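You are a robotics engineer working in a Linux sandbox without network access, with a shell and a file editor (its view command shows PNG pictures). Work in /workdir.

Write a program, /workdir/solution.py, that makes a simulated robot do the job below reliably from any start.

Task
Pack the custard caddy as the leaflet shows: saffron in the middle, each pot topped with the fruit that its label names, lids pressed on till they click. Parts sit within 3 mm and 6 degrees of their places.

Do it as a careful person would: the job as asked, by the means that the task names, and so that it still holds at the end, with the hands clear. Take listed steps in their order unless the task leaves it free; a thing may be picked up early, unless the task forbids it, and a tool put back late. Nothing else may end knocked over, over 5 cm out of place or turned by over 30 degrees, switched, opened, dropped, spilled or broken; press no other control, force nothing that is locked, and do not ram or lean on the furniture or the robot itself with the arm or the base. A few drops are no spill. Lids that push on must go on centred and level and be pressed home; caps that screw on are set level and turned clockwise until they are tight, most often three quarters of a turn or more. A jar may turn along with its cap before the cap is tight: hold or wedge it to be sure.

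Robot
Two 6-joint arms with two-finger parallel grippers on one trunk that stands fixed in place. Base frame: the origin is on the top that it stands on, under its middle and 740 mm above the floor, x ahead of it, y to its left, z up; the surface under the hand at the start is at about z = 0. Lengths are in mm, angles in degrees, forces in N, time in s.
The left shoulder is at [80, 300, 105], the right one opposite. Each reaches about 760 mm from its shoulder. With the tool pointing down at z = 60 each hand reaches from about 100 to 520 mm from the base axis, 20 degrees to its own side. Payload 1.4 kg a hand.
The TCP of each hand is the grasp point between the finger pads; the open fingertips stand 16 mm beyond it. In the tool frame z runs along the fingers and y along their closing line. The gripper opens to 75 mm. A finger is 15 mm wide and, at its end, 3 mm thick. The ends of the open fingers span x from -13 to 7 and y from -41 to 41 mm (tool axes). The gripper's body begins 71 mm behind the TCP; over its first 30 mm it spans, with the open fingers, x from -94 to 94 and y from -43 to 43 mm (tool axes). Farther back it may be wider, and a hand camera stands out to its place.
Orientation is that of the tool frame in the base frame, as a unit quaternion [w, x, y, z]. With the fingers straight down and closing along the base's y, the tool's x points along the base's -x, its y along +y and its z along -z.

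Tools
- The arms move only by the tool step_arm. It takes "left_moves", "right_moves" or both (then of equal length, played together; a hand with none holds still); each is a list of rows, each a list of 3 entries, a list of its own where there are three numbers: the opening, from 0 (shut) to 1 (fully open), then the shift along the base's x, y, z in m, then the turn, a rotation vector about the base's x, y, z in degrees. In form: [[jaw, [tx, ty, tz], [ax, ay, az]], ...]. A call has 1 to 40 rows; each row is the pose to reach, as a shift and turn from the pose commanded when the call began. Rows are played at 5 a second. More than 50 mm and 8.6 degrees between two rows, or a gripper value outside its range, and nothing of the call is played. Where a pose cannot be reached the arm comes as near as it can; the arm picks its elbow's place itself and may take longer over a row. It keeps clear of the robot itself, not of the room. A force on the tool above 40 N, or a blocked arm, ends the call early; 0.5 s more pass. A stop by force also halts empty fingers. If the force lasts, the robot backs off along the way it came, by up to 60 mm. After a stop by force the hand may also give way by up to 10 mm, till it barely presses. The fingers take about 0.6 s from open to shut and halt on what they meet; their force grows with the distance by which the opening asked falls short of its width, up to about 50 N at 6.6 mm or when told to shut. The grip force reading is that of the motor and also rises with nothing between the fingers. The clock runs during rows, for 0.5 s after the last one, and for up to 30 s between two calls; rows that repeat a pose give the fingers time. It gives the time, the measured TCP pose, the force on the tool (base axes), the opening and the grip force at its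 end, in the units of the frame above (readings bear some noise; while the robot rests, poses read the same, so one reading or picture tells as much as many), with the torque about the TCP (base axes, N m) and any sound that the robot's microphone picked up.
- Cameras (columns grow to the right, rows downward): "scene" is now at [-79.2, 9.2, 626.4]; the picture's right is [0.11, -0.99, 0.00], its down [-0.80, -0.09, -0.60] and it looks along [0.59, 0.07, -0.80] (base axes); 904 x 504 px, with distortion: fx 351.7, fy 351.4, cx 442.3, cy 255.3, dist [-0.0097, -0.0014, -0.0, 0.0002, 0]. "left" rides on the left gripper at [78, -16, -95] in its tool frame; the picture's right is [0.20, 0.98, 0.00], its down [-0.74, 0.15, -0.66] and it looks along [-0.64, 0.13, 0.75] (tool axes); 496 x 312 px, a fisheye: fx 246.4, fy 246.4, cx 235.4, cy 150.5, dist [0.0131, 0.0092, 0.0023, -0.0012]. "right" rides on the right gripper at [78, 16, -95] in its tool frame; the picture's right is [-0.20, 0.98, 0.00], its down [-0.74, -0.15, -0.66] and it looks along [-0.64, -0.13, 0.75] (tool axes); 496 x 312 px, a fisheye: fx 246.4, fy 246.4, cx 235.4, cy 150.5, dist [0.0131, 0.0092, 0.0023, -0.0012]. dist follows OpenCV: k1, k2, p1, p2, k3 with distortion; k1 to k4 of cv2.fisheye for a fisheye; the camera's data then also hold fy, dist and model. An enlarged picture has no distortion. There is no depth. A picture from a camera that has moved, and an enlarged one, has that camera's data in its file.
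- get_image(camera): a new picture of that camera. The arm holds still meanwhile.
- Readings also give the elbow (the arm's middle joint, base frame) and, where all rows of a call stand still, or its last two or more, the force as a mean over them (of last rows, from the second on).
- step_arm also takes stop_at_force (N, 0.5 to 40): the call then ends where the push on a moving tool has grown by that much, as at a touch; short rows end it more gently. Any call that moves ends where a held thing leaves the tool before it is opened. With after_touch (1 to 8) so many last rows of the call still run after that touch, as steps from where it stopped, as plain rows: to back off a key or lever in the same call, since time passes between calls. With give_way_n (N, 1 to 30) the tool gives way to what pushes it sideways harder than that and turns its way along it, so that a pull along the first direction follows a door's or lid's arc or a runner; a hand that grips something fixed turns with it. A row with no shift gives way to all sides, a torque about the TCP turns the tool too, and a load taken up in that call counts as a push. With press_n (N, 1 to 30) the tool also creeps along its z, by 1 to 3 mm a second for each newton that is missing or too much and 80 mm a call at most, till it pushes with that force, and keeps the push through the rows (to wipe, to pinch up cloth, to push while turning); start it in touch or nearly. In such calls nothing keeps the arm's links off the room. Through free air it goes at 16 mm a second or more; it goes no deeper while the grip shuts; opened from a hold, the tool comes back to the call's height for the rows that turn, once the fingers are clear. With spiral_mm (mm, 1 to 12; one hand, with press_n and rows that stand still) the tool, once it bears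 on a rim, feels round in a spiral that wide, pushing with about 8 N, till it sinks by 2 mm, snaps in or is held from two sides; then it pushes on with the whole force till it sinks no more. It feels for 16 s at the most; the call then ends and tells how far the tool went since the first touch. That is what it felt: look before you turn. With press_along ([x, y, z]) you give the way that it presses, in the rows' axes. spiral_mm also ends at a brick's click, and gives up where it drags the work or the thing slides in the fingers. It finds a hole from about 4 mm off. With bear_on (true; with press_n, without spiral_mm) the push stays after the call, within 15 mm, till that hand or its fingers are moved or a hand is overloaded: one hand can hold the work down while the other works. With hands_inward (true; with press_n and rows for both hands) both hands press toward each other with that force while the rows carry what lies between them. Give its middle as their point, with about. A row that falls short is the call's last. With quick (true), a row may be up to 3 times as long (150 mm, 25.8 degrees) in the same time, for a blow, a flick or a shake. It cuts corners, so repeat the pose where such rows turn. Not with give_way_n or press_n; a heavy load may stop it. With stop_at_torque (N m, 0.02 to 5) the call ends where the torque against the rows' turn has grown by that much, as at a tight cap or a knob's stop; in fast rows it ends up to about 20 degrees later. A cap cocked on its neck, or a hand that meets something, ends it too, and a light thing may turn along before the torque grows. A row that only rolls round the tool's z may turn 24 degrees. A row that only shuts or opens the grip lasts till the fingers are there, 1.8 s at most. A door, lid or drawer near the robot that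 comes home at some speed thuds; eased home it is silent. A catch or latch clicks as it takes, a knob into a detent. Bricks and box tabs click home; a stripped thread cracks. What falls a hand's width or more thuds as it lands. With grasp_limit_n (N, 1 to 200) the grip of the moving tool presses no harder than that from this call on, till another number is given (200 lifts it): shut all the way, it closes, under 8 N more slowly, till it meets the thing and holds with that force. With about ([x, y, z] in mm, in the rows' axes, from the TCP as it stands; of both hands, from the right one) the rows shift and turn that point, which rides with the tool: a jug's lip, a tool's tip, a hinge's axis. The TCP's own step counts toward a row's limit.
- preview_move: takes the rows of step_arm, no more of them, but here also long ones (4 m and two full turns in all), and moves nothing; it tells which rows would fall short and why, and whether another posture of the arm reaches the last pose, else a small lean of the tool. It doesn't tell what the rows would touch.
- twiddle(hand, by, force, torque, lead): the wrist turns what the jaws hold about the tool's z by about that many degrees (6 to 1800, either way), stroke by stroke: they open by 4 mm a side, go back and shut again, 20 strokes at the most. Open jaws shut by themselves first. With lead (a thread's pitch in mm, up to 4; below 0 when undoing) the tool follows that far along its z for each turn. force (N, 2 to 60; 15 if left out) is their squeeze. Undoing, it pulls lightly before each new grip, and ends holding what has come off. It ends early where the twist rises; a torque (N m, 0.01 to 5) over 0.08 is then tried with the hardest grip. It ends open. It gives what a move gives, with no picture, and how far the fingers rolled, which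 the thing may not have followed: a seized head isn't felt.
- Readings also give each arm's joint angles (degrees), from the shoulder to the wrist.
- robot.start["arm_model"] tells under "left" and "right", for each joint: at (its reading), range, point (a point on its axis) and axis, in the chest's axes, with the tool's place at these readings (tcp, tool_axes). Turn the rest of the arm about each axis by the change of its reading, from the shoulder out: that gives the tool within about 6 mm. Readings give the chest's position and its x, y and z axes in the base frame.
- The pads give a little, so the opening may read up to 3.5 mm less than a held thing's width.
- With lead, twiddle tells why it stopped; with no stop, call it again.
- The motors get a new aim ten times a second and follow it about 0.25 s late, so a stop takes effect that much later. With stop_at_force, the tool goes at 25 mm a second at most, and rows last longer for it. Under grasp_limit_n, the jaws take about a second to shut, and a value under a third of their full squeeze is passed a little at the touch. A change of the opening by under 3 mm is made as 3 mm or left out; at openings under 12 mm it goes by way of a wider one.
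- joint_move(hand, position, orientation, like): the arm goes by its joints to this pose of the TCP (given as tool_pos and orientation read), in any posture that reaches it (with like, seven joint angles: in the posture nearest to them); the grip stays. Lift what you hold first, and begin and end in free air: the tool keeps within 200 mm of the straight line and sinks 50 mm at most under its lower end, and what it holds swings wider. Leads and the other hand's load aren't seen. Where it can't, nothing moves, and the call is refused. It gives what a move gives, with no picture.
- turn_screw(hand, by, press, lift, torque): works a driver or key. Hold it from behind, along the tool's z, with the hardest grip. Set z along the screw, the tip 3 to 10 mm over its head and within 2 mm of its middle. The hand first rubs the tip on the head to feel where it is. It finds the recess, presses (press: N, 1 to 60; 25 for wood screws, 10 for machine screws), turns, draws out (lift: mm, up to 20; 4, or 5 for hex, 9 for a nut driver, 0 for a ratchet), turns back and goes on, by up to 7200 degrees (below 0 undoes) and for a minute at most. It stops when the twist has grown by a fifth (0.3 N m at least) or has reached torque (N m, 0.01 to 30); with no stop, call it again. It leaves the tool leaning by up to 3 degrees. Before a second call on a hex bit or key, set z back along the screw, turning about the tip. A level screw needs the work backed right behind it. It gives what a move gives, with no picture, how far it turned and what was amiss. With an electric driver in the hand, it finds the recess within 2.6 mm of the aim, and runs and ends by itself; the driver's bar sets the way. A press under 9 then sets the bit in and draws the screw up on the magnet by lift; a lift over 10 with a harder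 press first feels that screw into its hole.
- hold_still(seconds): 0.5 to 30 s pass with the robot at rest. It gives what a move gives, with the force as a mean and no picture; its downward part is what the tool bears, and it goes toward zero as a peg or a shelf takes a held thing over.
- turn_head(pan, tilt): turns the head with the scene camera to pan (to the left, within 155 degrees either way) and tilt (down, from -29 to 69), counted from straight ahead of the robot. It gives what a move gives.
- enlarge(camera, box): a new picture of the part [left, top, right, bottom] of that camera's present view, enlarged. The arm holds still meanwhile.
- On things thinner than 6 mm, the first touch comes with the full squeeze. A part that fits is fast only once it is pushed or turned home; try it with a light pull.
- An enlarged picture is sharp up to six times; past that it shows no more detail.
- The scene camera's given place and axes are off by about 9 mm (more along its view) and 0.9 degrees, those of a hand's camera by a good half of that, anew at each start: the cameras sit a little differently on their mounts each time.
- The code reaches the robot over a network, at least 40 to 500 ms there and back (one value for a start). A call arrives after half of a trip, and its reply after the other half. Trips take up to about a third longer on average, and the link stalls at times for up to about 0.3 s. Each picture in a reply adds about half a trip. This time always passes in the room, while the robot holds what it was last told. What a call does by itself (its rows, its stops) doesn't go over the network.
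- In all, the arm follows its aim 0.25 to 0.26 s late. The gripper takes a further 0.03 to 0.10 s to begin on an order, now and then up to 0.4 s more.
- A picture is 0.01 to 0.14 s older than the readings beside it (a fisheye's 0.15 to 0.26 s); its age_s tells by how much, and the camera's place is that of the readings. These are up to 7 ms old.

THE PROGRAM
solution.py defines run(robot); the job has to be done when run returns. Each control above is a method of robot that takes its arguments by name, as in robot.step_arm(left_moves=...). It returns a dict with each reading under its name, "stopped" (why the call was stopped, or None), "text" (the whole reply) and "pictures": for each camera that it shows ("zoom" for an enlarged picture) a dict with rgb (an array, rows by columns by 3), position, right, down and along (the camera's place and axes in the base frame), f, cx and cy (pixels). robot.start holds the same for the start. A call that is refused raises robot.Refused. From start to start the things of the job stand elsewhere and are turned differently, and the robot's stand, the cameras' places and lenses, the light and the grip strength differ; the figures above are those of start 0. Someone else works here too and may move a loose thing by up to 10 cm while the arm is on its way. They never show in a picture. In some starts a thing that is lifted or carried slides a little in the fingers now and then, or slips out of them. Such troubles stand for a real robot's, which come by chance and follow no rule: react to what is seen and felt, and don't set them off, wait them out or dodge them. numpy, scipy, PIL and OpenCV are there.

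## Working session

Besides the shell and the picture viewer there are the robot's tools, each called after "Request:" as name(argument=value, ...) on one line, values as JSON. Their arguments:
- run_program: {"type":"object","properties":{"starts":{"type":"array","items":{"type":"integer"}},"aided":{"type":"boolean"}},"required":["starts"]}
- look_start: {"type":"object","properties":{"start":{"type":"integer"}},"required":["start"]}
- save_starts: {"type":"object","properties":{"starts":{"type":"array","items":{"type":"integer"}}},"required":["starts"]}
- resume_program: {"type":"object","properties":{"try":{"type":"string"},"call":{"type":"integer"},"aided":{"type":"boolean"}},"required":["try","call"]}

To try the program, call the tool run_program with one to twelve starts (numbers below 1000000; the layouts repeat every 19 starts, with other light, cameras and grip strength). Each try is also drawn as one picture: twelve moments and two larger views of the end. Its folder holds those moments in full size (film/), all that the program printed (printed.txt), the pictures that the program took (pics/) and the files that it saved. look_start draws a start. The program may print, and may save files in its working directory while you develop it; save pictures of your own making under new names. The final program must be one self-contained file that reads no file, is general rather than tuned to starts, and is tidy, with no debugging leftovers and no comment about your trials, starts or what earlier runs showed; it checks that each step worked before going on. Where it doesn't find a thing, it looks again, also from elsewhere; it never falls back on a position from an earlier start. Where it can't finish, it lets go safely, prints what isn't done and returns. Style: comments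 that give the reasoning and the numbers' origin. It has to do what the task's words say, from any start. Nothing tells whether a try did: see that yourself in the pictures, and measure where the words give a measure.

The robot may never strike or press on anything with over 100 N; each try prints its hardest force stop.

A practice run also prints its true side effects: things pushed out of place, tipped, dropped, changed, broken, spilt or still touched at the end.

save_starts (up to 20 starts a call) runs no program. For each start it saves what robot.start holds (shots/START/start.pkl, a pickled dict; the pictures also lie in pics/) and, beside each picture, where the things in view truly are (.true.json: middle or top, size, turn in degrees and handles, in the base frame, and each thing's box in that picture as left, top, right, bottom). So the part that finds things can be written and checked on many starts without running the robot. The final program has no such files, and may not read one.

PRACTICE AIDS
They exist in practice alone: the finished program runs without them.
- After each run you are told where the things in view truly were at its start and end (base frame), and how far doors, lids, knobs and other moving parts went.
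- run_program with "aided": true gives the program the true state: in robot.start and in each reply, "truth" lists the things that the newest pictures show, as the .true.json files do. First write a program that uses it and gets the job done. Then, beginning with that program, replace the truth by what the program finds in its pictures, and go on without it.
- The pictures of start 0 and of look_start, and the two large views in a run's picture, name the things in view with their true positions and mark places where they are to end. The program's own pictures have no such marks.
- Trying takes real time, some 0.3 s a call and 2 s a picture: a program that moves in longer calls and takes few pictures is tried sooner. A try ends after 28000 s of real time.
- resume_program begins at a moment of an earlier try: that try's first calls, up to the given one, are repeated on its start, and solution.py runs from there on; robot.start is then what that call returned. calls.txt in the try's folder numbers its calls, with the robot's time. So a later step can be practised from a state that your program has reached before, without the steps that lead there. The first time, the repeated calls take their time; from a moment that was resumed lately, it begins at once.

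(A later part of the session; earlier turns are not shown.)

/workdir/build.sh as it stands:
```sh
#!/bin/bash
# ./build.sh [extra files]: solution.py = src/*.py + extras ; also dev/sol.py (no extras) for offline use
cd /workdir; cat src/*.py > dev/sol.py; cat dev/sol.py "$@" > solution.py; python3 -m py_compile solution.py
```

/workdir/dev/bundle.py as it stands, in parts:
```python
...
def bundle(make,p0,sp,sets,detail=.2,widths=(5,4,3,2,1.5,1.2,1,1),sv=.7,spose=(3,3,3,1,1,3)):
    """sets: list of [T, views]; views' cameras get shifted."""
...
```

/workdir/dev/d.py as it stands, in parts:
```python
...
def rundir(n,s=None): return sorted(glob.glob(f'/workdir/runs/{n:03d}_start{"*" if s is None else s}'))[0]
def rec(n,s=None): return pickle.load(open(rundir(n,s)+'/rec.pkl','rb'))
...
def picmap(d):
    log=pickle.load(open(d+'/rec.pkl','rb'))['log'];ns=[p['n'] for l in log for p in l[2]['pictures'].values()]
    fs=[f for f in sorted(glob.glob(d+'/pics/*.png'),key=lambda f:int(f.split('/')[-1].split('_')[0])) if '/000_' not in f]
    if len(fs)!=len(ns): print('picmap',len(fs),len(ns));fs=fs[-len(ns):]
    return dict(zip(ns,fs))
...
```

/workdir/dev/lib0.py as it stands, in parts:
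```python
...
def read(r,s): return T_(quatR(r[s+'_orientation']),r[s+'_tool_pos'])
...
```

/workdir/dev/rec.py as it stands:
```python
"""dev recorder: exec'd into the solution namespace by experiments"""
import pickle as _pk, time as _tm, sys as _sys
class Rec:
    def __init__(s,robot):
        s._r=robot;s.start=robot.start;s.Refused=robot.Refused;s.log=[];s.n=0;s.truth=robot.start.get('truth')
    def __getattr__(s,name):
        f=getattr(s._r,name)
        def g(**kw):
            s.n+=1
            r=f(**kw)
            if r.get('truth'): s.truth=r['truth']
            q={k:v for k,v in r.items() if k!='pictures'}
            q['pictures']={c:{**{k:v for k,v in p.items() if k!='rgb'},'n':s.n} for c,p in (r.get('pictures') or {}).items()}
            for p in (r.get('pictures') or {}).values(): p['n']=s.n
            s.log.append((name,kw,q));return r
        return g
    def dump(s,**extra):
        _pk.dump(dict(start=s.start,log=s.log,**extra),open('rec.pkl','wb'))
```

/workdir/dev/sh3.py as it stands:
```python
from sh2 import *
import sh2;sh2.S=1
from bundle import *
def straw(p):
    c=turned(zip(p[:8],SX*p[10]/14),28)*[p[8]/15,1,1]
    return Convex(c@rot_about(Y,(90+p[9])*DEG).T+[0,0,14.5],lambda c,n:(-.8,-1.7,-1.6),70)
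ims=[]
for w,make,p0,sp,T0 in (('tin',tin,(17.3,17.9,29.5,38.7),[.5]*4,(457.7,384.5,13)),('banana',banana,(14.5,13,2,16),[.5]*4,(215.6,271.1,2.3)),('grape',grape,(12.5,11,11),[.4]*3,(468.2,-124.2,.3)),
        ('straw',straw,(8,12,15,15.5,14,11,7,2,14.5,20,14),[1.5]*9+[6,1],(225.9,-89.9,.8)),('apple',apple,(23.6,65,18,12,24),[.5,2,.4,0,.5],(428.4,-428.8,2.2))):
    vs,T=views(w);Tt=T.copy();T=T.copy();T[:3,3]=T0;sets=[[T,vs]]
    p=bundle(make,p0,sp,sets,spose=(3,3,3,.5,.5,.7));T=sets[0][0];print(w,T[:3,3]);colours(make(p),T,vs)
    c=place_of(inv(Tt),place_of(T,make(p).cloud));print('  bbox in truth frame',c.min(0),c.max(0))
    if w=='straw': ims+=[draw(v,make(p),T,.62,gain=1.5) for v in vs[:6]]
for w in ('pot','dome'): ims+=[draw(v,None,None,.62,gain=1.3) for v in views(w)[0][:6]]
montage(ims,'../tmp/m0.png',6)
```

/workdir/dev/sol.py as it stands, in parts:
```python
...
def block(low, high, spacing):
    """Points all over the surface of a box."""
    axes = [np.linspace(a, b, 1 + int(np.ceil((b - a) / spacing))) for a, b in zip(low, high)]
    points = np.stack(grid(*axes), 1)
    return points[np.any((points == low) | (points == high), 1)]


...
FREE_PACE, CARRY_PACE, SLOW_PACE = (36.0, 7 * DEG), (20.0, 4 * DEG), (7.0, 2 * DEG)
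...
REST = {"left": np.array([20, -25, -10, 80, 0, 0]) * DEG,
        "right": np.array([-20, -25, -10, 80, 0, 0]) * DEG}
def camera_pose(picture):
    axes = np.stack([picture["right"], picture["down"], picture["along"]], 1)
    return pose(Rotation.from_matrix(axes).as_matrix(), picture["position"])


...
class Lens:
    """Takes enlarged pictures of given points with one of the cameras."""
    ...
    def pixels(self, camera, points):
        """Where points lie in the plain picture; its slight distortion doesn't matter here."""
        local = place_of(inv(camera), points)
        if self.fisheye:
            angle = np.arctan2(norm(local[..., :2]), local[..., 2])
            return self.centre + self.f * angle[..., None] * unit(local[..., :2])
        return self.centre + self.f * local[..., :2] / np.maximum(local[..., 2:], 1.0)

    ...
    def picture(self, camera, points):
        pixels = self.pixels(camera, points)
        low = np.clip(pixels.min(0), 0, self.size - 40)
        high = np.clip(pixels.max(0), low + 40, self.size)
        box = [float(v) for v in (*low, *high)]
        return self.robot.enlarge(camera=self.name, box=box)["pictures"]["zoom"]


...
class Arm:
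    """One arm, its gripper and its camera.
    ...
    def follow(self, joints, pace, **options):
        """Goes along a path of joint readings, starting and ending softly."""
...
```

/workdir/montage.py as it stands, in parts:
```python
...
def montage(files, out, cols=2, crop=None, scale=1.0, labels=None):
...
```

View /workdir/tmp/m0.png

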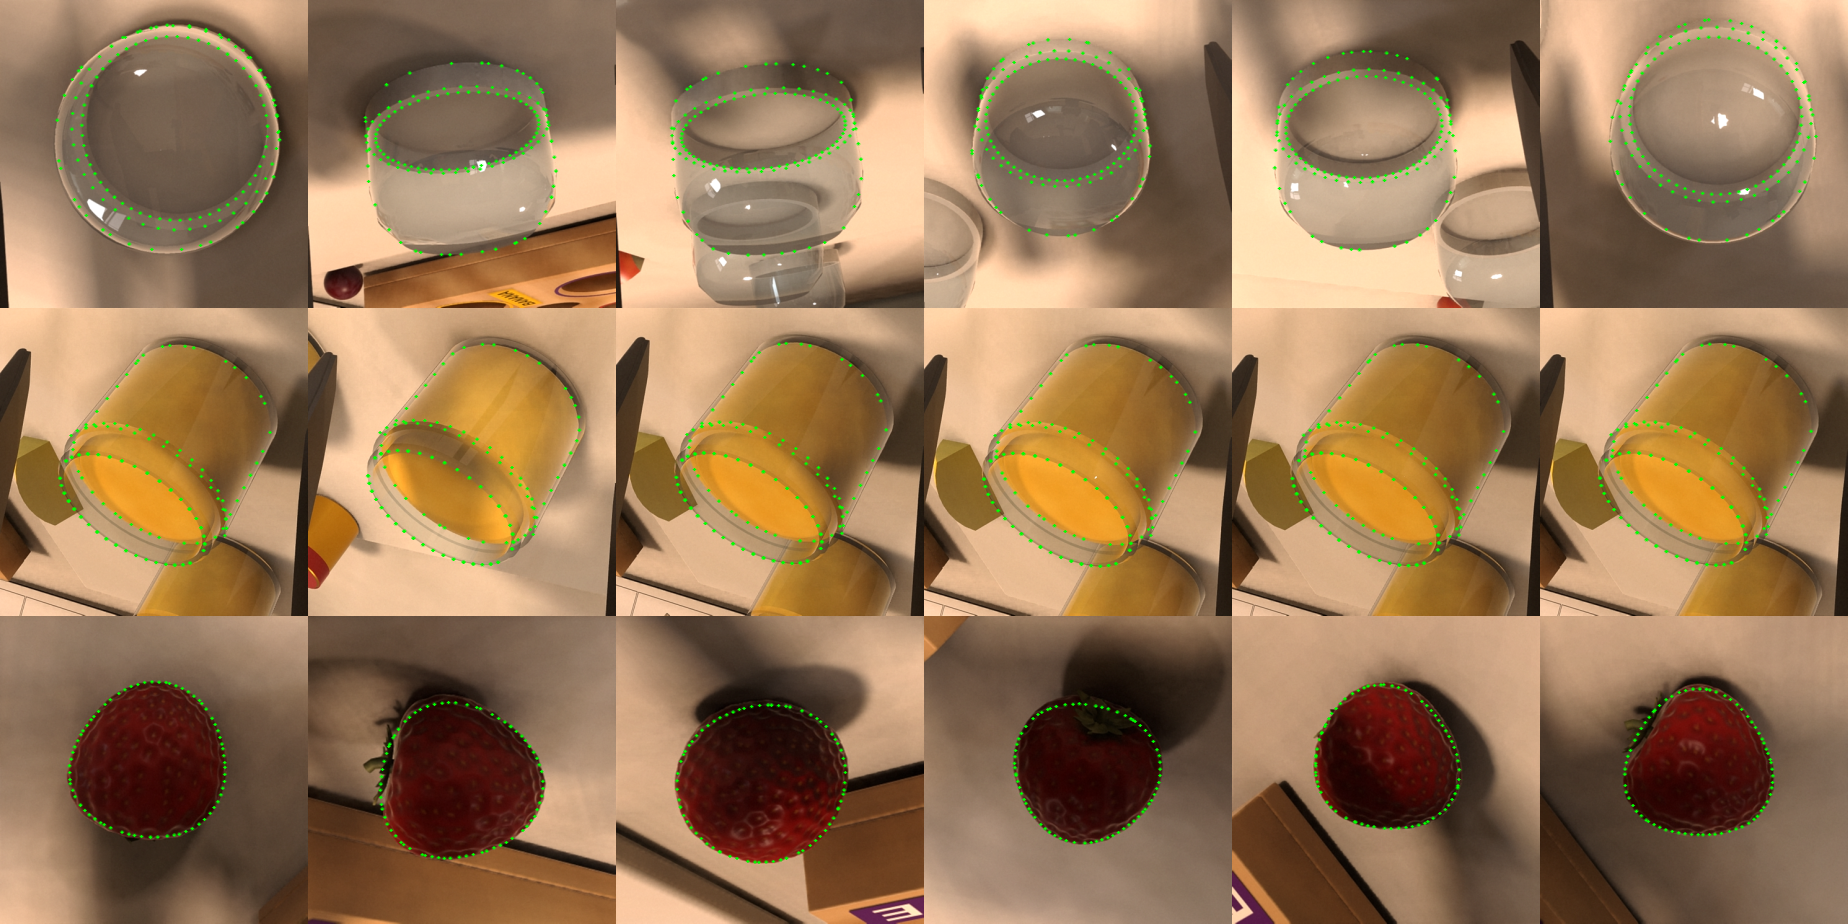

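```bash
cd /workdir
cd dev && python3 - <<'E'
from d import *
d=rundir(11);m=picmap(d);k=sorted(m)[:4];r=rec(11)
for n in k: print({a:b for a,b in list(r['log'][n-1][2]['pictures'].values())[0].items() if a in('f','cx','cy')},r['log'][n-1][1])
montage([m[n] for n in k],'../tmp/m0.png',2)
E
```

```text
{'f': 382.4, 'cx': 442.3, 'cy': 255.3} {'camera': 'scene'}
{'f': 906.4, 'cx': -116.7, 'cy': 241.3} {'camera': 'scene', 'box': [520.9333720160946, 154.92393903418525, 838.3202654670092, 365.62061020692505]}
{'f': 916.1, 'cx': 436.0, 'cy': 241.2} {'camera': 'scene', 'box': [310.2932448443303, 154.92393903418525, 587.5074306712368, 365.62061020692505]}
{'f': 905.7, 'cx': 1020.7, 'cy': 241.3} {'camera': 'scene', 'box': [46.2797345329908, 154.92393903418525, 363.66662798390547, 365.62061020692505]}
```

View /workdir/tmp/m0.png

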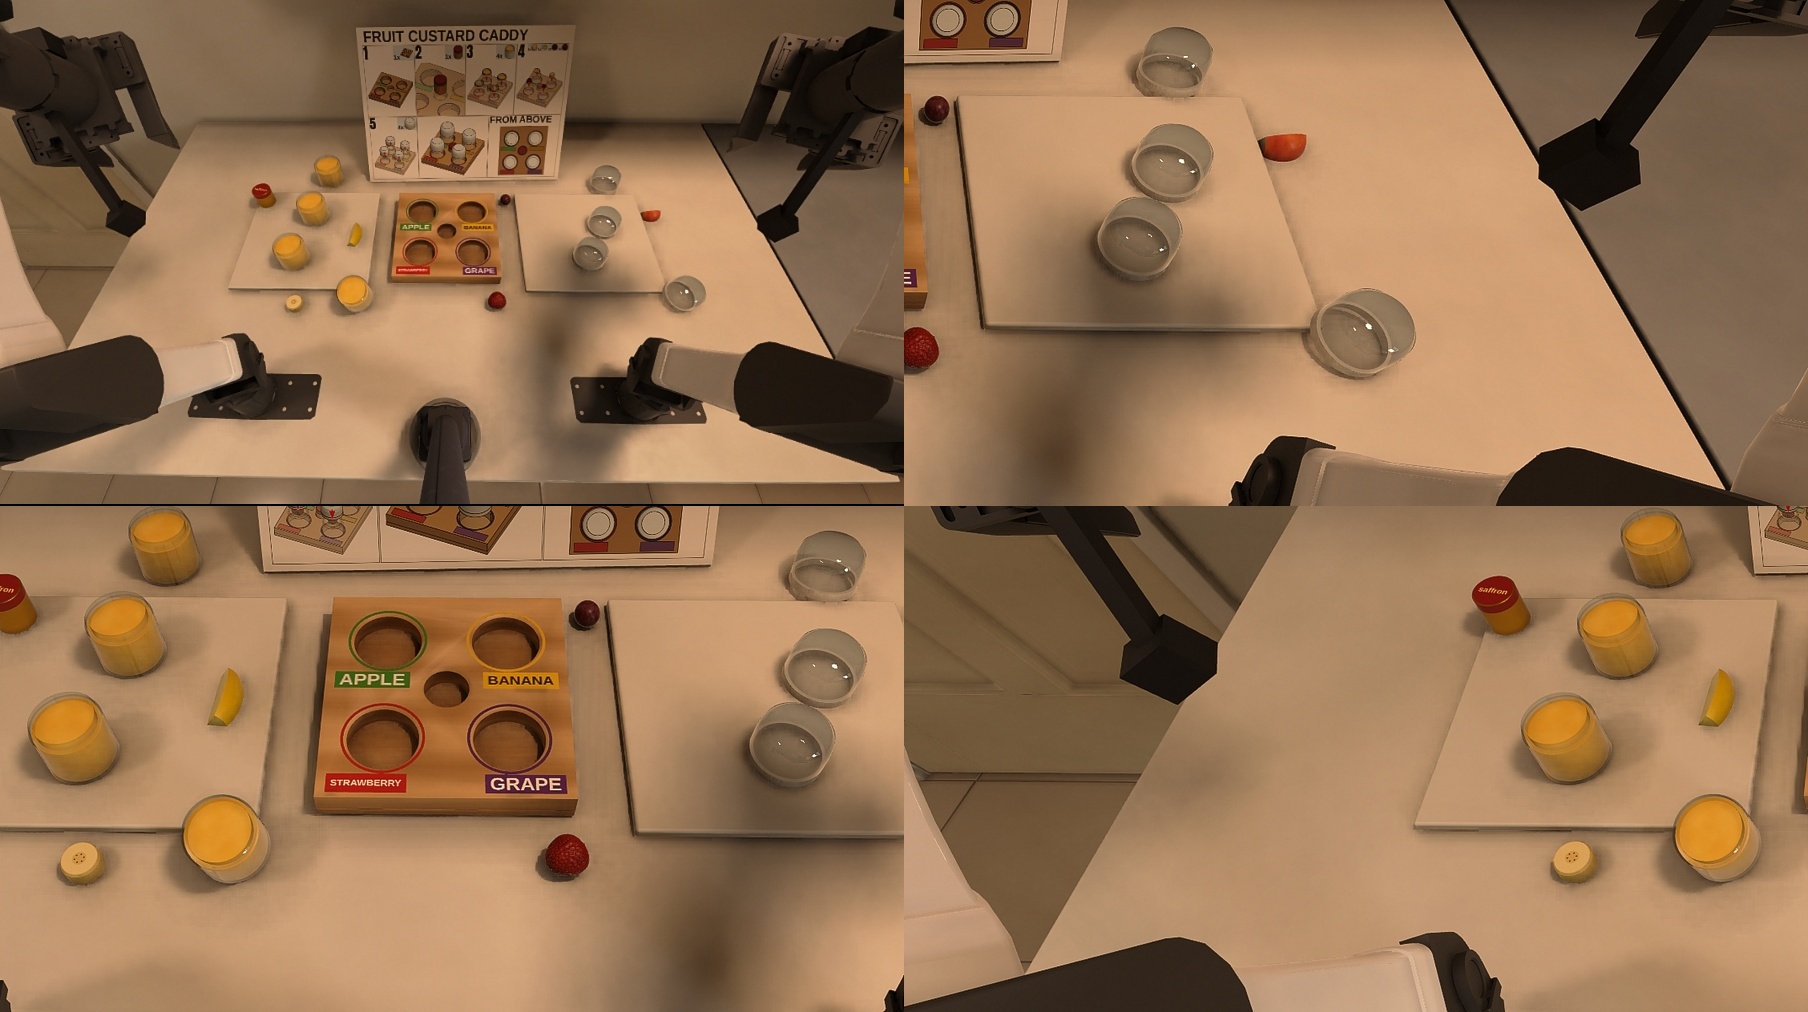

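```bash
cd /workdir && cat > tmp/e4.py <<'E'

exec(open('/workdir/dev/rec.py').read())
def run(robot):
    R=Rec(robot);out={}
    try: work(R,out)
    finally: R.dump(out=out)
def work(R,out):
    arms={s:Arm(R,s) for s in ('left','right')}
    for s,a in arms.items(): a.follow(np.linspace(a.q,REST[s],30)[1:],FREE_PACE)
    R.turn_head(pan=0,tilt=56)
    lens=Lens(R,'scene');r=R.get_image(camera='scene');cam=camera_pose(r['pictures']['scene']);tr=R.truth;out['truth']=tr
    px=lens.pixels(cam,block((100,-620,0),(580,620,60),2000));lo=np.clip(px.min(0),0,None);hi=np.minimum(px.max(0),lens.size)
    def tiles(nx,ny):
        for i in range(nx):
            for j in range(ny):
                a=lo+(hi-lo)*[i/nx,j/ny]-2;b=lo+(hi-lo)*[(i+1)/nx,(j+1)/ny]+2
                R.enlarge(camera='scene',box=[float(v) for v in (*np.maximum(a,0),*np.minimum(b,lens.size))])
    tiles(2,1);tiles(4,2)
    lens.picture(cam,block((480,-330,0),(700,330,290),2000))
    c=[t for t in tr if t['name']=='custard caddy'][0]['centre']
    lens.picture(cam,block((c[0]-125,c[1]-125,29),(c[0]+125,c[1]+125,30),2000))
    l=[t for t in tr if 'leaflet' in t['name']]
    if l:
        c=np.array(l[0]['centre']);lens.picture(cam,block(c+[-10,-200,-10],c+[10,-100,90],2000))
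    R.turn_head(pan=0,tilt=-25)
E
./build.sh tmp/e4.py
```

```text
(no output)
```

Request:
run_program(starts=[95,96,97,98,99,100,101,102,103,104], aided=true)

```text
start 95: the program ran to its end; ended at 15 s after 17 calls; force stops 0; side effects: none; picture: runs/012_start95/film.png
truly, at the start (base frame, mm): custard caddy middle [363.0, 12.0, 15.0], turned -98.0 degrees; saffron tin middle [507.0, 365.0, 24.0], turned 95.0 degrees; custard pot middle [252.0, 399.0, 37.0], turned -126.0 degrees; custard pot middle [318.0, 271.0, 37.0], turned 90.0 degrees; custard pot middle [428.0, 454.0, 27.0], turned 8.0 degrees; custard pot middle [418.0, 271.0, 37.0], turned 90.0 degrees; ripe strawberry middle [203.0, -130.0, 14.0], turned 112.0 degrees; seedless grape middle [500.0, -259.0, 11.0], turned -29.0 degrees; apple piece middle [344.0, -179.0, 21.0], turned 54.0 degrees; banana slice middle [239.0, 218.0, 14.0], turned 165.0 degrees; dome lid middle [345.0, -267.0, 32.0], turned -3.0 degrees; dome lid middle [298.0, -455.0, 22.0], turned 41.0 degrees; dome lid middle [418.0, -261.0, 32.0], turned 89.0 degrees; dome lid middle [420.0, -441.0, 22.0], turned 89.0 degrees; pot board middle [368.0, 275.0, 5.0], turned -90.0 degrees; lid board middle [368.0, -264.0, 5.0], turned -91.0 degrees
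truly, at the end (base frame, mm): custard caddy middle [363.0, 12.0, 15.0], turned -98.0 degrees; saffron tin middle [507.0, 365.0, 24.0], turned 95.0 degrees; custard pot middle [252.0, 399.0, 37.0], turned -126.0 degrees; custard pot middle [318.0, 271.0, 37.0], turned 90.0 degrees; custard pot middle [428.0, 454.0, 27.0], turned 8.0 degrees; custard pot middle [418.0, 271.0, 37.0], turned 90.0 degrees; seedless grape middle [500.0, -259.0, 11.0], turned -29.0 degrees; apple piece middle [344.0, -179.0, 21.0], turned 54.0 degrees; banana slice middle [239.0, 218.0, 14.0], turned 165.0 degrees; dome lid middle [345.0, -267.0, 32.0], turned -3.0 degrees; dome lid middle [298.0, -455.0, 22.0], turned 41.0 degrees; dome lid middle [418.0, -261.0, 32.0], turned 89.0 degrees; dome lid middle [420.0, -441.0, 22.0], turned 89.0 degrees; pot board middle [368.0, 275.0, 5.0], turned -90.0 degrees; lid board middle [368.0, -264.0, 5.0], turned -91.0 degrees; lemon wedge middle [368.0, 183.0, 20.0], turned 175.0 degrees

start 96: the program ran to its end; ended at 13 s after 17 calls; force stops 0; side effects: none; picture: runs/012_start96/film.png
truly, at the start (base frame, mm): custard caddy middle [317.0, -100.0, 15.0], turned -90.0 degrees; saffron tin middle [234.0, 286.0, 30.0], turned -171.0 degrees; custard pot middle [177.0, 111.0, 32.0], turned 10.0 degrees; custard pot middle [289.0, 169.0, 37.0], turned 169.0 degrees; custard pot middle [160.0, 211.0, 27.0], turned 101.0 degrees; custard pot middle [368.0, 171.0, 37.0], turned 90.0 degrees; ripe strawberry middle [147.0, -181.0, 14.0], turned 153.0 degrees; seedless grape middle [161.0, -249.0, 11.0], turned 36.0 degrees; apple piece middle [238.0, -302.0, 21.0], turned -143.0 degrees; banana slice middle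 [235.0, 34.0, 13.0], turned 9.0 degrees; dome lid middle [262.0, -424.0, 32.0], turned 98.0 degrees; dome lid middle [297.0, -576.0, 27.0], turned 19.0 degrees; dome lid middle [373.0, -417.0, 32.0], turned 87.0 degrees; dome lid middle [390.0, -500.0, 32.0], turned -113.0 degrees; pot board middle [318.0, 175.0, 5.0], turned -90.0 degrees; lid board middle [323.0, -419.0, 5.0], turned -93.0 degrees
truly, at the end (base frame, mm): custard caddy middle [317.0, -100.0, 15.0], turned -90.0 degrees; saffron tin middle [234.0, 286.0, 30.0], turned -171.0 degrees; custard pot middle [289.0, 169.0, 37.0], turned 169.0 degrees; custard pot middle [368.0, 171.0, 37.0], turned 90.0 degrees; apple piece middle [238.0, -302.0, 21.0], turned -143.0 degrees; banana slice middle [235.0, 34.0, 13.0], turned 9.0 degrees; dome lid middle [262.0, -424.0, 32.0], turned 98.0 degrees; dome lid middle [297.0, -576.0, 27.0], turned 19.0 degrees; dome lid middle [373.0, -417.0, 32.0], turned 87.0 degrees; dome lid middle [390.0, -500.0, 32.0], turned -113.0 degrees; lid board middle [323.0, -419.0, 5.0], turned -93.0 degrees; pot board middle [318.0, 175.0, 5.0], turned -90.0 degrees; clamp nut middle [437.0, -350.0, 680.0], turned 90.0 degrees; clamp nut middle [437.0, -285.0, 680.0], turned 90.0 degrees; end cap middle [495.0, -412.0, 679.0], turned 90.0 degrees; plunger middle [450.0, 260.0, 705.0], turned 90.0 degrees

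start 97: the program ran to its end; ended at 20 s after 17 calls; force stops 0; side effects: none; picture: runs/012_start97/film.png
truly, at the start (base frame, mm): custard caddy middle [335.0, -17.0, 15.0], turned -89.0 degrees; saffron tin middle [232.0, 136.0, 24.0], turned 38.0 degrees; custard pot middle [339.0, 425.0, 32.0], turned 64.0 degrees; custard pot middle [318.0, 271.0, 37.0], turned 90.0 degrees; custard pot middle [254.0, 436.0, 27.0], turned 91.0 degrees; custard pot middle [400.0, 321.0, 37.0], turned -125.0 degrees; ripe strawberry middle [194.0, -152.0, 14.0], turned -59.0 degrees; seedless grape middle [212.0, -403.0, 11.0], turned -156.0 degrees; apple piece middle [464.0, -339.0, 21.0], turned -144.0 degrees; banana slice middle [229.0, 224.0, 8.0], turned -175.0 degrees; dome lid middle [318.0, -271.0, 32.0], turned 90.0 degrees; dome lid middle [225.0, -254.0, 27.0], turned -10.0 degrees; dome lid middle [395.0, -299.0, 32.0], turned -176.0 degrees; dome lid middle [322.0, -445.0, 22.0], turned 74.0 degrees; pot board middle [368.0, 275.0, 5.0], turned -90.0 degrees; lid board middle [368.0, -275.0, 5.0], turned -90.0 degrees
truly, at the end (base frame, mm): custard caddy middle [335.0, -17.0, 15.0], turned -89.0 degrees; saffron tin middle [232.0, 136.0, 24.0], turned 38.0 degrees; custard pot middle [339.0, 425.0, 32.0], turned 64.0 degrees; custard pot middle [318.0, 271.0, 37.0], turned 90.0 degrees; custard pot middle [254.0, 436.0, 27.0], turned 91.0 degrees; custard pot middle [400.0, 321.0, 37.0], turned -125.0 degrees; seedless grape middle [212.0, -403.0, 11.0], turned -156.0 degrees; apple piece middle [464.0, -339.0, 21.0], turned -144.0 degrees; dome lid middle [318.0, -271.0, 32.0], turned 90.0 degrees; dome lid middle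 [395.0, -299.0, 32.0], turned -176.0 degrees; dome lid middle [322.0, -445.0, 22.0], turned 74.0 degrees; lid board middle [368.0, -275.0, 5.0], turned -90.0 degrees; pot board middle [368.0, 275.0, 5.0], turned -90.0 degrees; lemon wedge middle [368.0, 183.0, 20.0], turned 175.0 degrees; plunger middle [500.0, 360.0, 705.0], turned 90.0 degrees; clamp nut middle [487.0, -250.0, 680.0], turned 90.0 degrees

start 98: the program ran to its end; ended at 10 s after 17 calls; force stops 0; side effects: none; picture: runs/012_start98/film.png
truly, at the start (base frame, mm): custard caddy middle [363.0, 14.0, 15.0], turned -91.0 degrees; saffron tin middle [390.0, 449.0, 20.0], turned 40.0 degrees; custard pot middle [433.0, 356.0, 37.0], turned -167.0 degrees; custard pot middle [324.0, 273.0, 37.0], turned 91.0 degrees; custard pot middle [222.0, 379.0, 31.0], turned 118.0 degrees; custard pot middle [424.0, 274.0, 37.0], turned 91.0 degrees; ripe strawberry middle [225.0, -103.0, 14.0], turned 10.0 degrees; seedless grape middle [342.0, -161.0, 21.0], turned 149.0 degrees; apple piece middle [254.0, -193.0, 21.0], turned -147.0 degrees; banana slice middle [476.0, 206.0, 18.0], turned 97.0 degrees; dome lid middle [312.0, -320.0, 32.0], turned -16.0 degrees; dome lid middle [314.0, -423.0, 29.0], turned -79.0 degrees; dome lid middle [409.0, -331.0, 32.0], turned 77.0 degrees; dome lid middle [498.0, -275.0, 27.0], turned 10.0 degrees; lid board middle [355.0, -283.0, 5.0], turned -90.0 degrees; pot board middle [374.0, 277.0, 5.0], turned -89.0 degrees
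truly, at the end (base frame, mm): custard caddy middle [363.0, 14.0, 15.0], turned -91.0 degrees; saffron tin middle [390.0, 449.0, 20.0], turned 40.0 degrees; custard pot middle [324.0, 273.0, 37.0], turned 91.0 degrees; custard pot middle [222.0, 379.0, 31.0], turned 118.0 degrees; custard pot middle [424.0, 274.0, 37.0], turned 91.0 degrees; ripe strawberry middle [225.0, -103.0, 14.0], turned 10.0 degrees; seedless grape middle [342.0, -161.0, 21.0], turned 149.0 degrees; banana slice middle [476.0, 206.0, 18.0], turned 97.0 degrees; dome lid middle [312.0, -320.0, 32.0], turned -16.0 degrees; dome lid middle [314.0, -423.0, 29.0], turned -79.0 degrees; dome lid middle [409.0, -331.0, 32.0], turned 77.0 degrees; dome lid middle [498.0, -275.0, 27.0], turned 10.0 degrees; lid board middle [355.0, -283.0, 5.0], turned -90.0 degrees; pot board middle [374.0, 277.0, 5.0], turned -89.0 degrees; lemon wedge middle [374.0, 185.0, 20.0], turned 176.0 degrees; plunger middle [500.0, 360.0, 705.0], turned 90.0 degrees

start 99: the program ran to its end; ended at 10 s after 17 calls; force stops 0; side effects: none; picture: runs/012_start99/film.png
truly, at the start (base frame, mm): custard caddy middle [362.0, -56.0, 15.0], turned -93.0 degrees; saffron tin middle [372.0, 399.0, 20.0], turned 7.0 degrees; custard pot middle [252.0, 318.0, 37.0], turned 38.0 degrees; custard pot middle [318.0, 221.0, 37.0], turned 90.0 degrees; custard pot middle [447.0, 324.0, 37.0], turned 102.0 degrees; custard pot middle [409.0, 197.0, 37.0], turned -148.0 degrees; ripe strawberry middle [188.0, -218.0, 14.0], turned 104.0 degrees; seedless grape middle [479.0, -416.0, 21.0], turned 100.0 degrees; apple piece middle [445.0, -478.0, 11.0], turned -21.0 degrees; banana slice middle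 [468.0, 76.0, 14.0], turned 175.0 degrees; dome lid middle [314.0, -361.0, 32.0], turned 70.0 degrees; dome lid middle [327.0, -477.0, 22.0], turned 154.0 degrees; dome lid middle [423.0, -311.0, 32.0], turned 90.0 degrees; dome lid middle [377.0, -216.0, 32.0], turned 169.0 degrees; lid board middle [373.0, -315.0, 5.0], turned -90.0 degrees; pot board middle [368.0, 225.0, 5.0], turned -90.0 degrees
truly, at the end (base frame, mm): custard caddy middle [362.0, -56.0, 15.0], turned -93.0 degrees; saffron tin middle [372.0, 399.0, 20.0], turned 7.0 degrees; custard pot middle [252.0, 318.0, 37.0], turned 38.0 degrees; custard pot middle [318.0, 221.0, 37.0], turned 90.0 degrees; custard pot middle [447.0, 324.0, 37.0], turned 102.0 degrees; custard pot middle [409.0, 197.0, 37.0], turned -148.0 degrees; seedless grape middle [479.0, -416.0, 21.0], turned 100.0 degrees; apple piece middle [445.0, -478.0, 11.0], turned -21.0 degrees; banana slice middle [468.0, 76.0, 14.0], turned 175.0 degrees; dome lid middle [314.0, -361.0, 32.0], turned 70.0 degrees; dome lid middle [327.0, -477.0, 22.0], turned 154.0 degrees; dome lid middle [423.0, -311.0, 32.0], turned 90.0 degrees; dome lid middle [377.0, -216.0, 32.0], turned 169.0 degrees; lid board middle [373.0, -315.0, 5.0], turned -90.0 degrees; pot board middle [368.0, 225.0, 5.0], turned -90.0 degrees; lemon wedge middle [368.0, 133.0, 20.0], turned 175.0 degrees

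start 100: the program ran to its end; ended at 10 s after 17 calls; force stops 0; side effects: none; picture: runs/012_start100/film.png
truly, at the start (base frame, mm): custard caddy middle [325.0, -50.0, 15.0], turned 1.0 degrees; saffron tin middle [216.0, 181.0, 20.0], turned -86.0 degrees; custard pot middle [362.0, 351.0, 37.0], turned -8.0 degrees; custard pot middle [318.0, 221.0, 37.0], turned 90.0 degrees; custard pot middle [511.0, 275.0, 32.0], turned 11.0 degrees; custard pot middle [418.0, 221.0, 37.0], turned 90.0 degrees; ripe strawberry middle [283.0, -241.0, 24.0], turned 88.0 degrees; seedless grape middle [463.0, -196.0, 11.0], turned 17.0 degrees; apple piece middle [200.0, -253.0, 11.0], turned 83.0 degrees; banana slice middle [253.0, 296.0, 18.0], turned -17.0 degrees; dome lid middle [322.0, -338.0, 32.0], turned -166.0 degrees; dome lid middle [240.0, -471.0, 27.0], turned -130.0 degrees; dome lid middle [410.0, -331.0, 32.0], turned 88.0 degrees; dome lid middle [453.0, -436.0, 32.0], turned 27.0 degrees; lid board middle [360.0, -334.0, 5.0], turned -92.0 degrees; pot board middle [368.0, 225.0, 5.0], turned -90.0 degrees
truly, at the end (base frame, mm): custard caddy middle [325.0, -50.0, 15.0], turned 1.0 degrees; custard pot middle [362.0, 351.0, 37.0], turned -8.0 degrees; custard pot middle [318.0, 221.0, 37.0], turned 90.0 degrees; custard pot middle [511.0, 275.0, 32.0], turned 11.0 degrees; custard pot middle [418.0, 221.0, 37.0], turned 90.0 degrees; ripe strawberry middle [283.0, -241.0, 24.0], turned 88.0 degrees; seedless grape middle [463.0, -196.0, 11.0], turned 17.0 degrees; banana slice middle [253.0, 296.0, 18.0], turned -17.0 degrees; dome lid middle [322.0, -338.0, 32.0], turned -166.0 degrees; dome lid middle [240.0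, -471.0, 27.0], turned -130.0 degrees; dome lid middle [410.0, -331.0, 32.0], turned 88.0 degrees; dome lid middle [453.0, -436.0, 32.0], turned 27.0 degrees; lid board middle [360.0, -334.0, 5.0], turned -92.0 degrees; pot board middle [368.0, 225.0, 5.0], turned -90.0 degrees; clamp nut middle [487.0, -300.0, 680.0], turned 90.0 degrees; lemon wedge middle [368.0, 133.0, 20.0], turned 175.0 degrees

start 101: the program ran to its end; ended at 14 s after 17 calls; force stops 0; side effects: none; picture: runs/012_start101/film.png
truly, at the start (base frame, mm): custard caddy middle [364.0, 85.0, 15.0], turned -84.0 degrees; saffron tin middle [454.0, -62.0, 30.0], turned -4.0 degrees; custard pot middle [289.0, 553.0, 27.0], turned 175.0 degrees; custard pot middle [318.0, 387.0, 37.0], turned -10.0 degrees; custard pot middle [394.0, 554.0, 27.0], turned 20.0 degrees; custard pot middle [422.0, 413.0, 37.0], turned -113.0 degrees; ripe strawberry middle [199.0, -100.0, 14.0], turned -5.0 degrees; seedless grape middle [373.0, 226.0, 11.0], turned -179.0 degrees; apple piece middle [498.0, -217.0, 18.0], turned 18.0 degrees; banana slice middle [231.0, 454.0, 14.0], turned -94.0 degrees; dome lid middle [337.0, -214.0, 32.0], turned -105.0 degrees; dome lid middle [351.0, -362.0, 22.0], turned 58.0 degrees; dome lid middle [418.0, -171.0, 32.0], turned 90.0 degrees; dome lid middle [491.0, -310.0, 27.0], turned -68.0 degrees; lemon wedge middle [368.0, 283.0, 20.0], turned 175.0 degrees; pot board middle [368.0, 375.0, 5.0], turned -90.0 degrees
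truly, at the end (base frame, mm): custard caddy middle [364.0, 85.0, 15.0], turned -84.0 degrees; saffron tin middle [454.0, -62.0, 30.0], turned -4.0 degrees; custard pot middle [289.0, 553.0, 27.0], turned 175.0 degrees; custard pot middle [318.0, 387.0, 37.0], turned -10.0 degrees; custard pot middle [394.0, 554.0, 27.0], turned 20.0 degrees; custard pot middle [422.0, 413.0, 37.0], turned -113.0 degrees; seedless grape middle [373.0, 226.0, 11.0], turned -179.0 degrees; apple piece middle [498.0, -217.0, 18.0], turned 18.0 degrees; banana slice middle [231.0, 454.0, 14.0], turned -94.0 degrees; dome lid middle [337.0, -214.0, 32.0], turned -105.0 degrees; dome lid middle [351.0, -362.0, 22.0], turned 58.0 degrees; dome lid middle [418.0, -171.0, 32.0], turned 90.0 degrees; dome lid middle [491.0, -310.0, 27.0], turned -68.0 degrees; pot board middle [368.0, 375.0, 5.0], turned -90.0 degrees; lemon wedge middle [368.0, 283.0, 20.0], turned 175.0 degrees; lid board middle [368.0, -175.0, 5.0], turned -90.0 degrees

start 102: the program ran to its end; ended at 10 s after 17 calls; force stops 0; side effects: none; picture: runs/012_start102/film.png
truly, at the start (base frame, mm): custard caddy middle [317.0, 50.0, 15.0], turned -90.0 degrees; saffron tin middle [211.0, 299.0, 30.0], turned 140.0 degrees; custard pot middle [362.0, 453.0, 37.0], turned -159.0 degrees; custard pot middle [280.0, 331.0, 37.0], turned 90.0 degrees; custard pot middle [471.0, 351.0, 32.0], turned -100.0 degrees; custard pot middle [372.0, 362.0, 37.0], turned 7.0 degrees; ripe strawberry middle [140.0, -117.0, 14.0], turned -11.0 degrees; seedless grape middle [279.0, -403.0, 11.0], turned -22.0 degrees; apple piece middle [367.0, -116.0, 21.0], turned -113.0 degrees; banana slice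 middle [169.0, 134.0, 8.0], turned -58.0 degrees; dome lid middle [267.0, -269.0, 32.0], turned 90.0 degrees; dome lid middle [362.0, -370.0, 27.0], turned 149.0 degrees; dome lid middle [367.0, -211.0, 32.0], turned 87.0 degrees; dome lid middle [467.0, -281.0, 22.0], turned -19.0 degrees; lemon wedge middle [329.0, 242.0, 20.0], turned 175.0 degrees; pot board middle [330.0, 335.0, 5.0], turned -90.0 degrees
truly, at the end (base frame, mm): custard caddy middle [317.0, 50.0, 15.0], turned -90.0 degrees; custard pot middle [362.0, 453.0, 37.0], turned -159.0 degrees; custard pot middle [280.0, 331.0, 37.0], turned 90.0 degrees; custard pot middle [471.0, 351.0, 32.0], turned -100.0 degrees; custard pot middle [372.0, 362.0, 37.0], turned 7.0 degrees; seedless grape middle [279.0, -403.0, 11.0], turned -22.0 degrees; apple piece middle [367.0, -116.0, 21.0], turned -113.0 degrees; dome lid middle [362.0, -370.0, 27.0], turned 149.0 degrees; dome lid middle [367.0, -211.0, 32.0], turned 87.0 degrees; dome lid middle [467.0, -281.0, 22.0], turned -19.0 degrees; pot board middle [330.0, 335.0, 5.0], turned -90.0 degrees; lemon wedge middle [329.0, 242.0, 20.0], turned 175.0 degrees; lid board middle [317.0, -213.0, 5.0], turned -93.0 degrees; plunger middle [450.0, 410.0, 705.0], turned 90.0 degrees; strainer disc middle [460.0, 265.0, 680.0], turned 90.0 degrees; clamp nut middle [437.0, -200.0, 680.0], turned 90.0 degrees

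start 103: the program ran to its end; ended at 12 s after 17 calls; force stops 0; side effects: none; picture: runs/012_start103/film.png
truly, at the start (base frame, mm): custard caddy middle [363.0, -29.0, 15.0], turned 1.0 degrees; saffron tin middle [509.0, 297.0, 20.0], turned -161.0 degrees; custard pot middle [447.0, 157.0, 37.0], turned 18.0 degrees; custard pot middle [318.0, 254.0, 37.0], turned 87.0 degrees; custard pot middle [286.0, 382.0, 37.0], turned -11.0 degrees; custard pot middle [418.0, 249.0, 37.0], turned 87.0 degrees; ripe strawberry middle [288.0, -235.0, 24.0], turned 90.0 degrees; seedless grape middle [500.0, -413.0, 11.0], turned 84.0 degrees; apple piece middle [413.0, -386.0, 21.0], turned -88.0 degrees; banana slice middle [234.0, 219.0, 13.0], turned -95.0 degrees; dome lid middle [318.0, -321.0, 32.0], turned 90.0 degrees; dome lid middle [287.0, -420.0, 32.0], turned 175.0 degrees; dome lid middle [395.0, -315.0, 32.0], turned 7.0 degrees; dome lid middle [202.0, -189.0, 22.0], turned -160.0 degrees; pot board middle [368.0, 256.0, 5.0], turned -93.0 degrees; lid board middle [368.0, -325.0, 5.0], turned -90.0 degrees
truly, at the end (base frame, mm): custard caddy middle [363.0, -29.0, 15.0], turned 1.0 degrees; saffron tin middle [509.0, 297.0, 20.0], turned -161.0 degrees; custard pot middle [447.0, 157.0, 37.0], turned 18.0 degrees; custard pot middle [318.0, 254.0, 37.0], turned 87.0 degrees; custard pot middle [286.0, 382.0, 37.0], turned -11.0 degrees; custard pot middle [418.0, 249.0, 37.0], turned 87.0 degrees; seedless grape middle [500.0, -413.0, 11.0], turned 84.0 degrees; apple piece middle [413.0, -386.0, 21.0], turned -88.0 degrees; banana slice middle [234.0, 219.0, 13.0], turned -95.0 degrees; dome lid middle [318.0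, -321.0, 32.0], turned 90.0 degrees; dome lid middle [287.0, -420.0, 32.0], turned 175.0 degrees; dome lid middle [395.0, -315.0, 32.0], turned 7.0 degrees; lid board middle [368.0, -325.0, 5.0], turned -90.0 degrees; pot board middle [368.0, 256.0, 5.0], turned -93.0 degrees; lemon wedge middle [363.0, 163.0, 20.0], turned 172.0 degrees; clamp nut middle [487.0, -300.0, 680.0], turned 90.0 degrees

start 104: the program ran to its end; ended at 10 s after 17 calls; force stops 0; side effects: none; picture: runs/012_start104/film.png
truly, at the start (base frame, mm): custard caddy middle [339.0, 13.0, 15.0], turned -90.0 degrees; saffron tin middle [512.0, 404.0, 24.0], turned 45.0 degrees; custard pot middle [299.0, 411.0, 37.0], turned -40.0 degrees; custard pot middle [316.0, 276.0, 37.0], turned 83.0 degrees; custard pot middle [220.0, 318.0, 27.0], turned -143.0 degrees; custard pot middle [415.0, 264.0, 37.0], turned 83.0 degrees; ripe strawberry middle [288.0, -185.0, 24.0], turned 90.0 degrees; seedless grape middle [520.0, -265.0, 11.0], turned -58.0 degrees; apple piece middle [238.0, -250.0, 17.0], turned 59.0 degrees; banana slice middle [288.0, -133.0, 13.0], turned 29.0 degrees; dome lid middle [318.0, -271.0, 32.0], turned 90.0 degrees; dome lid middle [369.0, -451.0, 22.0], turned -117.0 degrees; dome lid middle [424.0, -232.0, 32.0], turned -3.0 degrees; dome lid middle [468.0, -384.0, 32.0], turned -151.0 degrees; pot board middle [366.0, 274.0, 5.0], turned -97.0 degrees; lid board middle [368.0, -275.0, 5.0], turned -90.0 degrees
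truly, at the end (base frame, mm): custard caddy middle [339.0, 13.0, 15.0], turned -90.0 degrees; saffron tin middle [512.0, 404.0, 24.0], turned 45.0 degrees; custard pot middle [299.0, 411.0, 37.0], turned -40.0 degrees; custard pot middle [316.0, 276.0, 37.0], turned 83.0 degrees; custard pot middle [220.0, 318.0, 27.0], turned -143.0 degrees; custard pot middle [415.0, 264.0, 37.0], turned 83.0 degrees; seedless grape middle [520.0, -265.0, 11.0], turned -58.0 degrees; banana slice middle [288.0, -133.0, 13.0], turned 29.0 degrees; dome lid middle [318.0, -271.0, 32.0], turned 90.0 degrees; dome lid middle [369.0, -451.0, 22.0], turned -117.0 degrees; dome lid middle [424.0, -232.0, 32.0], turned -3.0 degrees; dome lid middle [468.0, -384.0, 32.0], turned -151.0 degrees; lid board middle [368.0, -275.0, 5.0], turned -90.0 degrees; pot board middle [366.0, 274.0, 5.0], turned -97.0 degrees; lemon wedge middle [355.0, 182.0, 20.0], turned 168.0 degrees; plunger middle [500.0, 360.0, 705.0], turned 90.0 degrees
```

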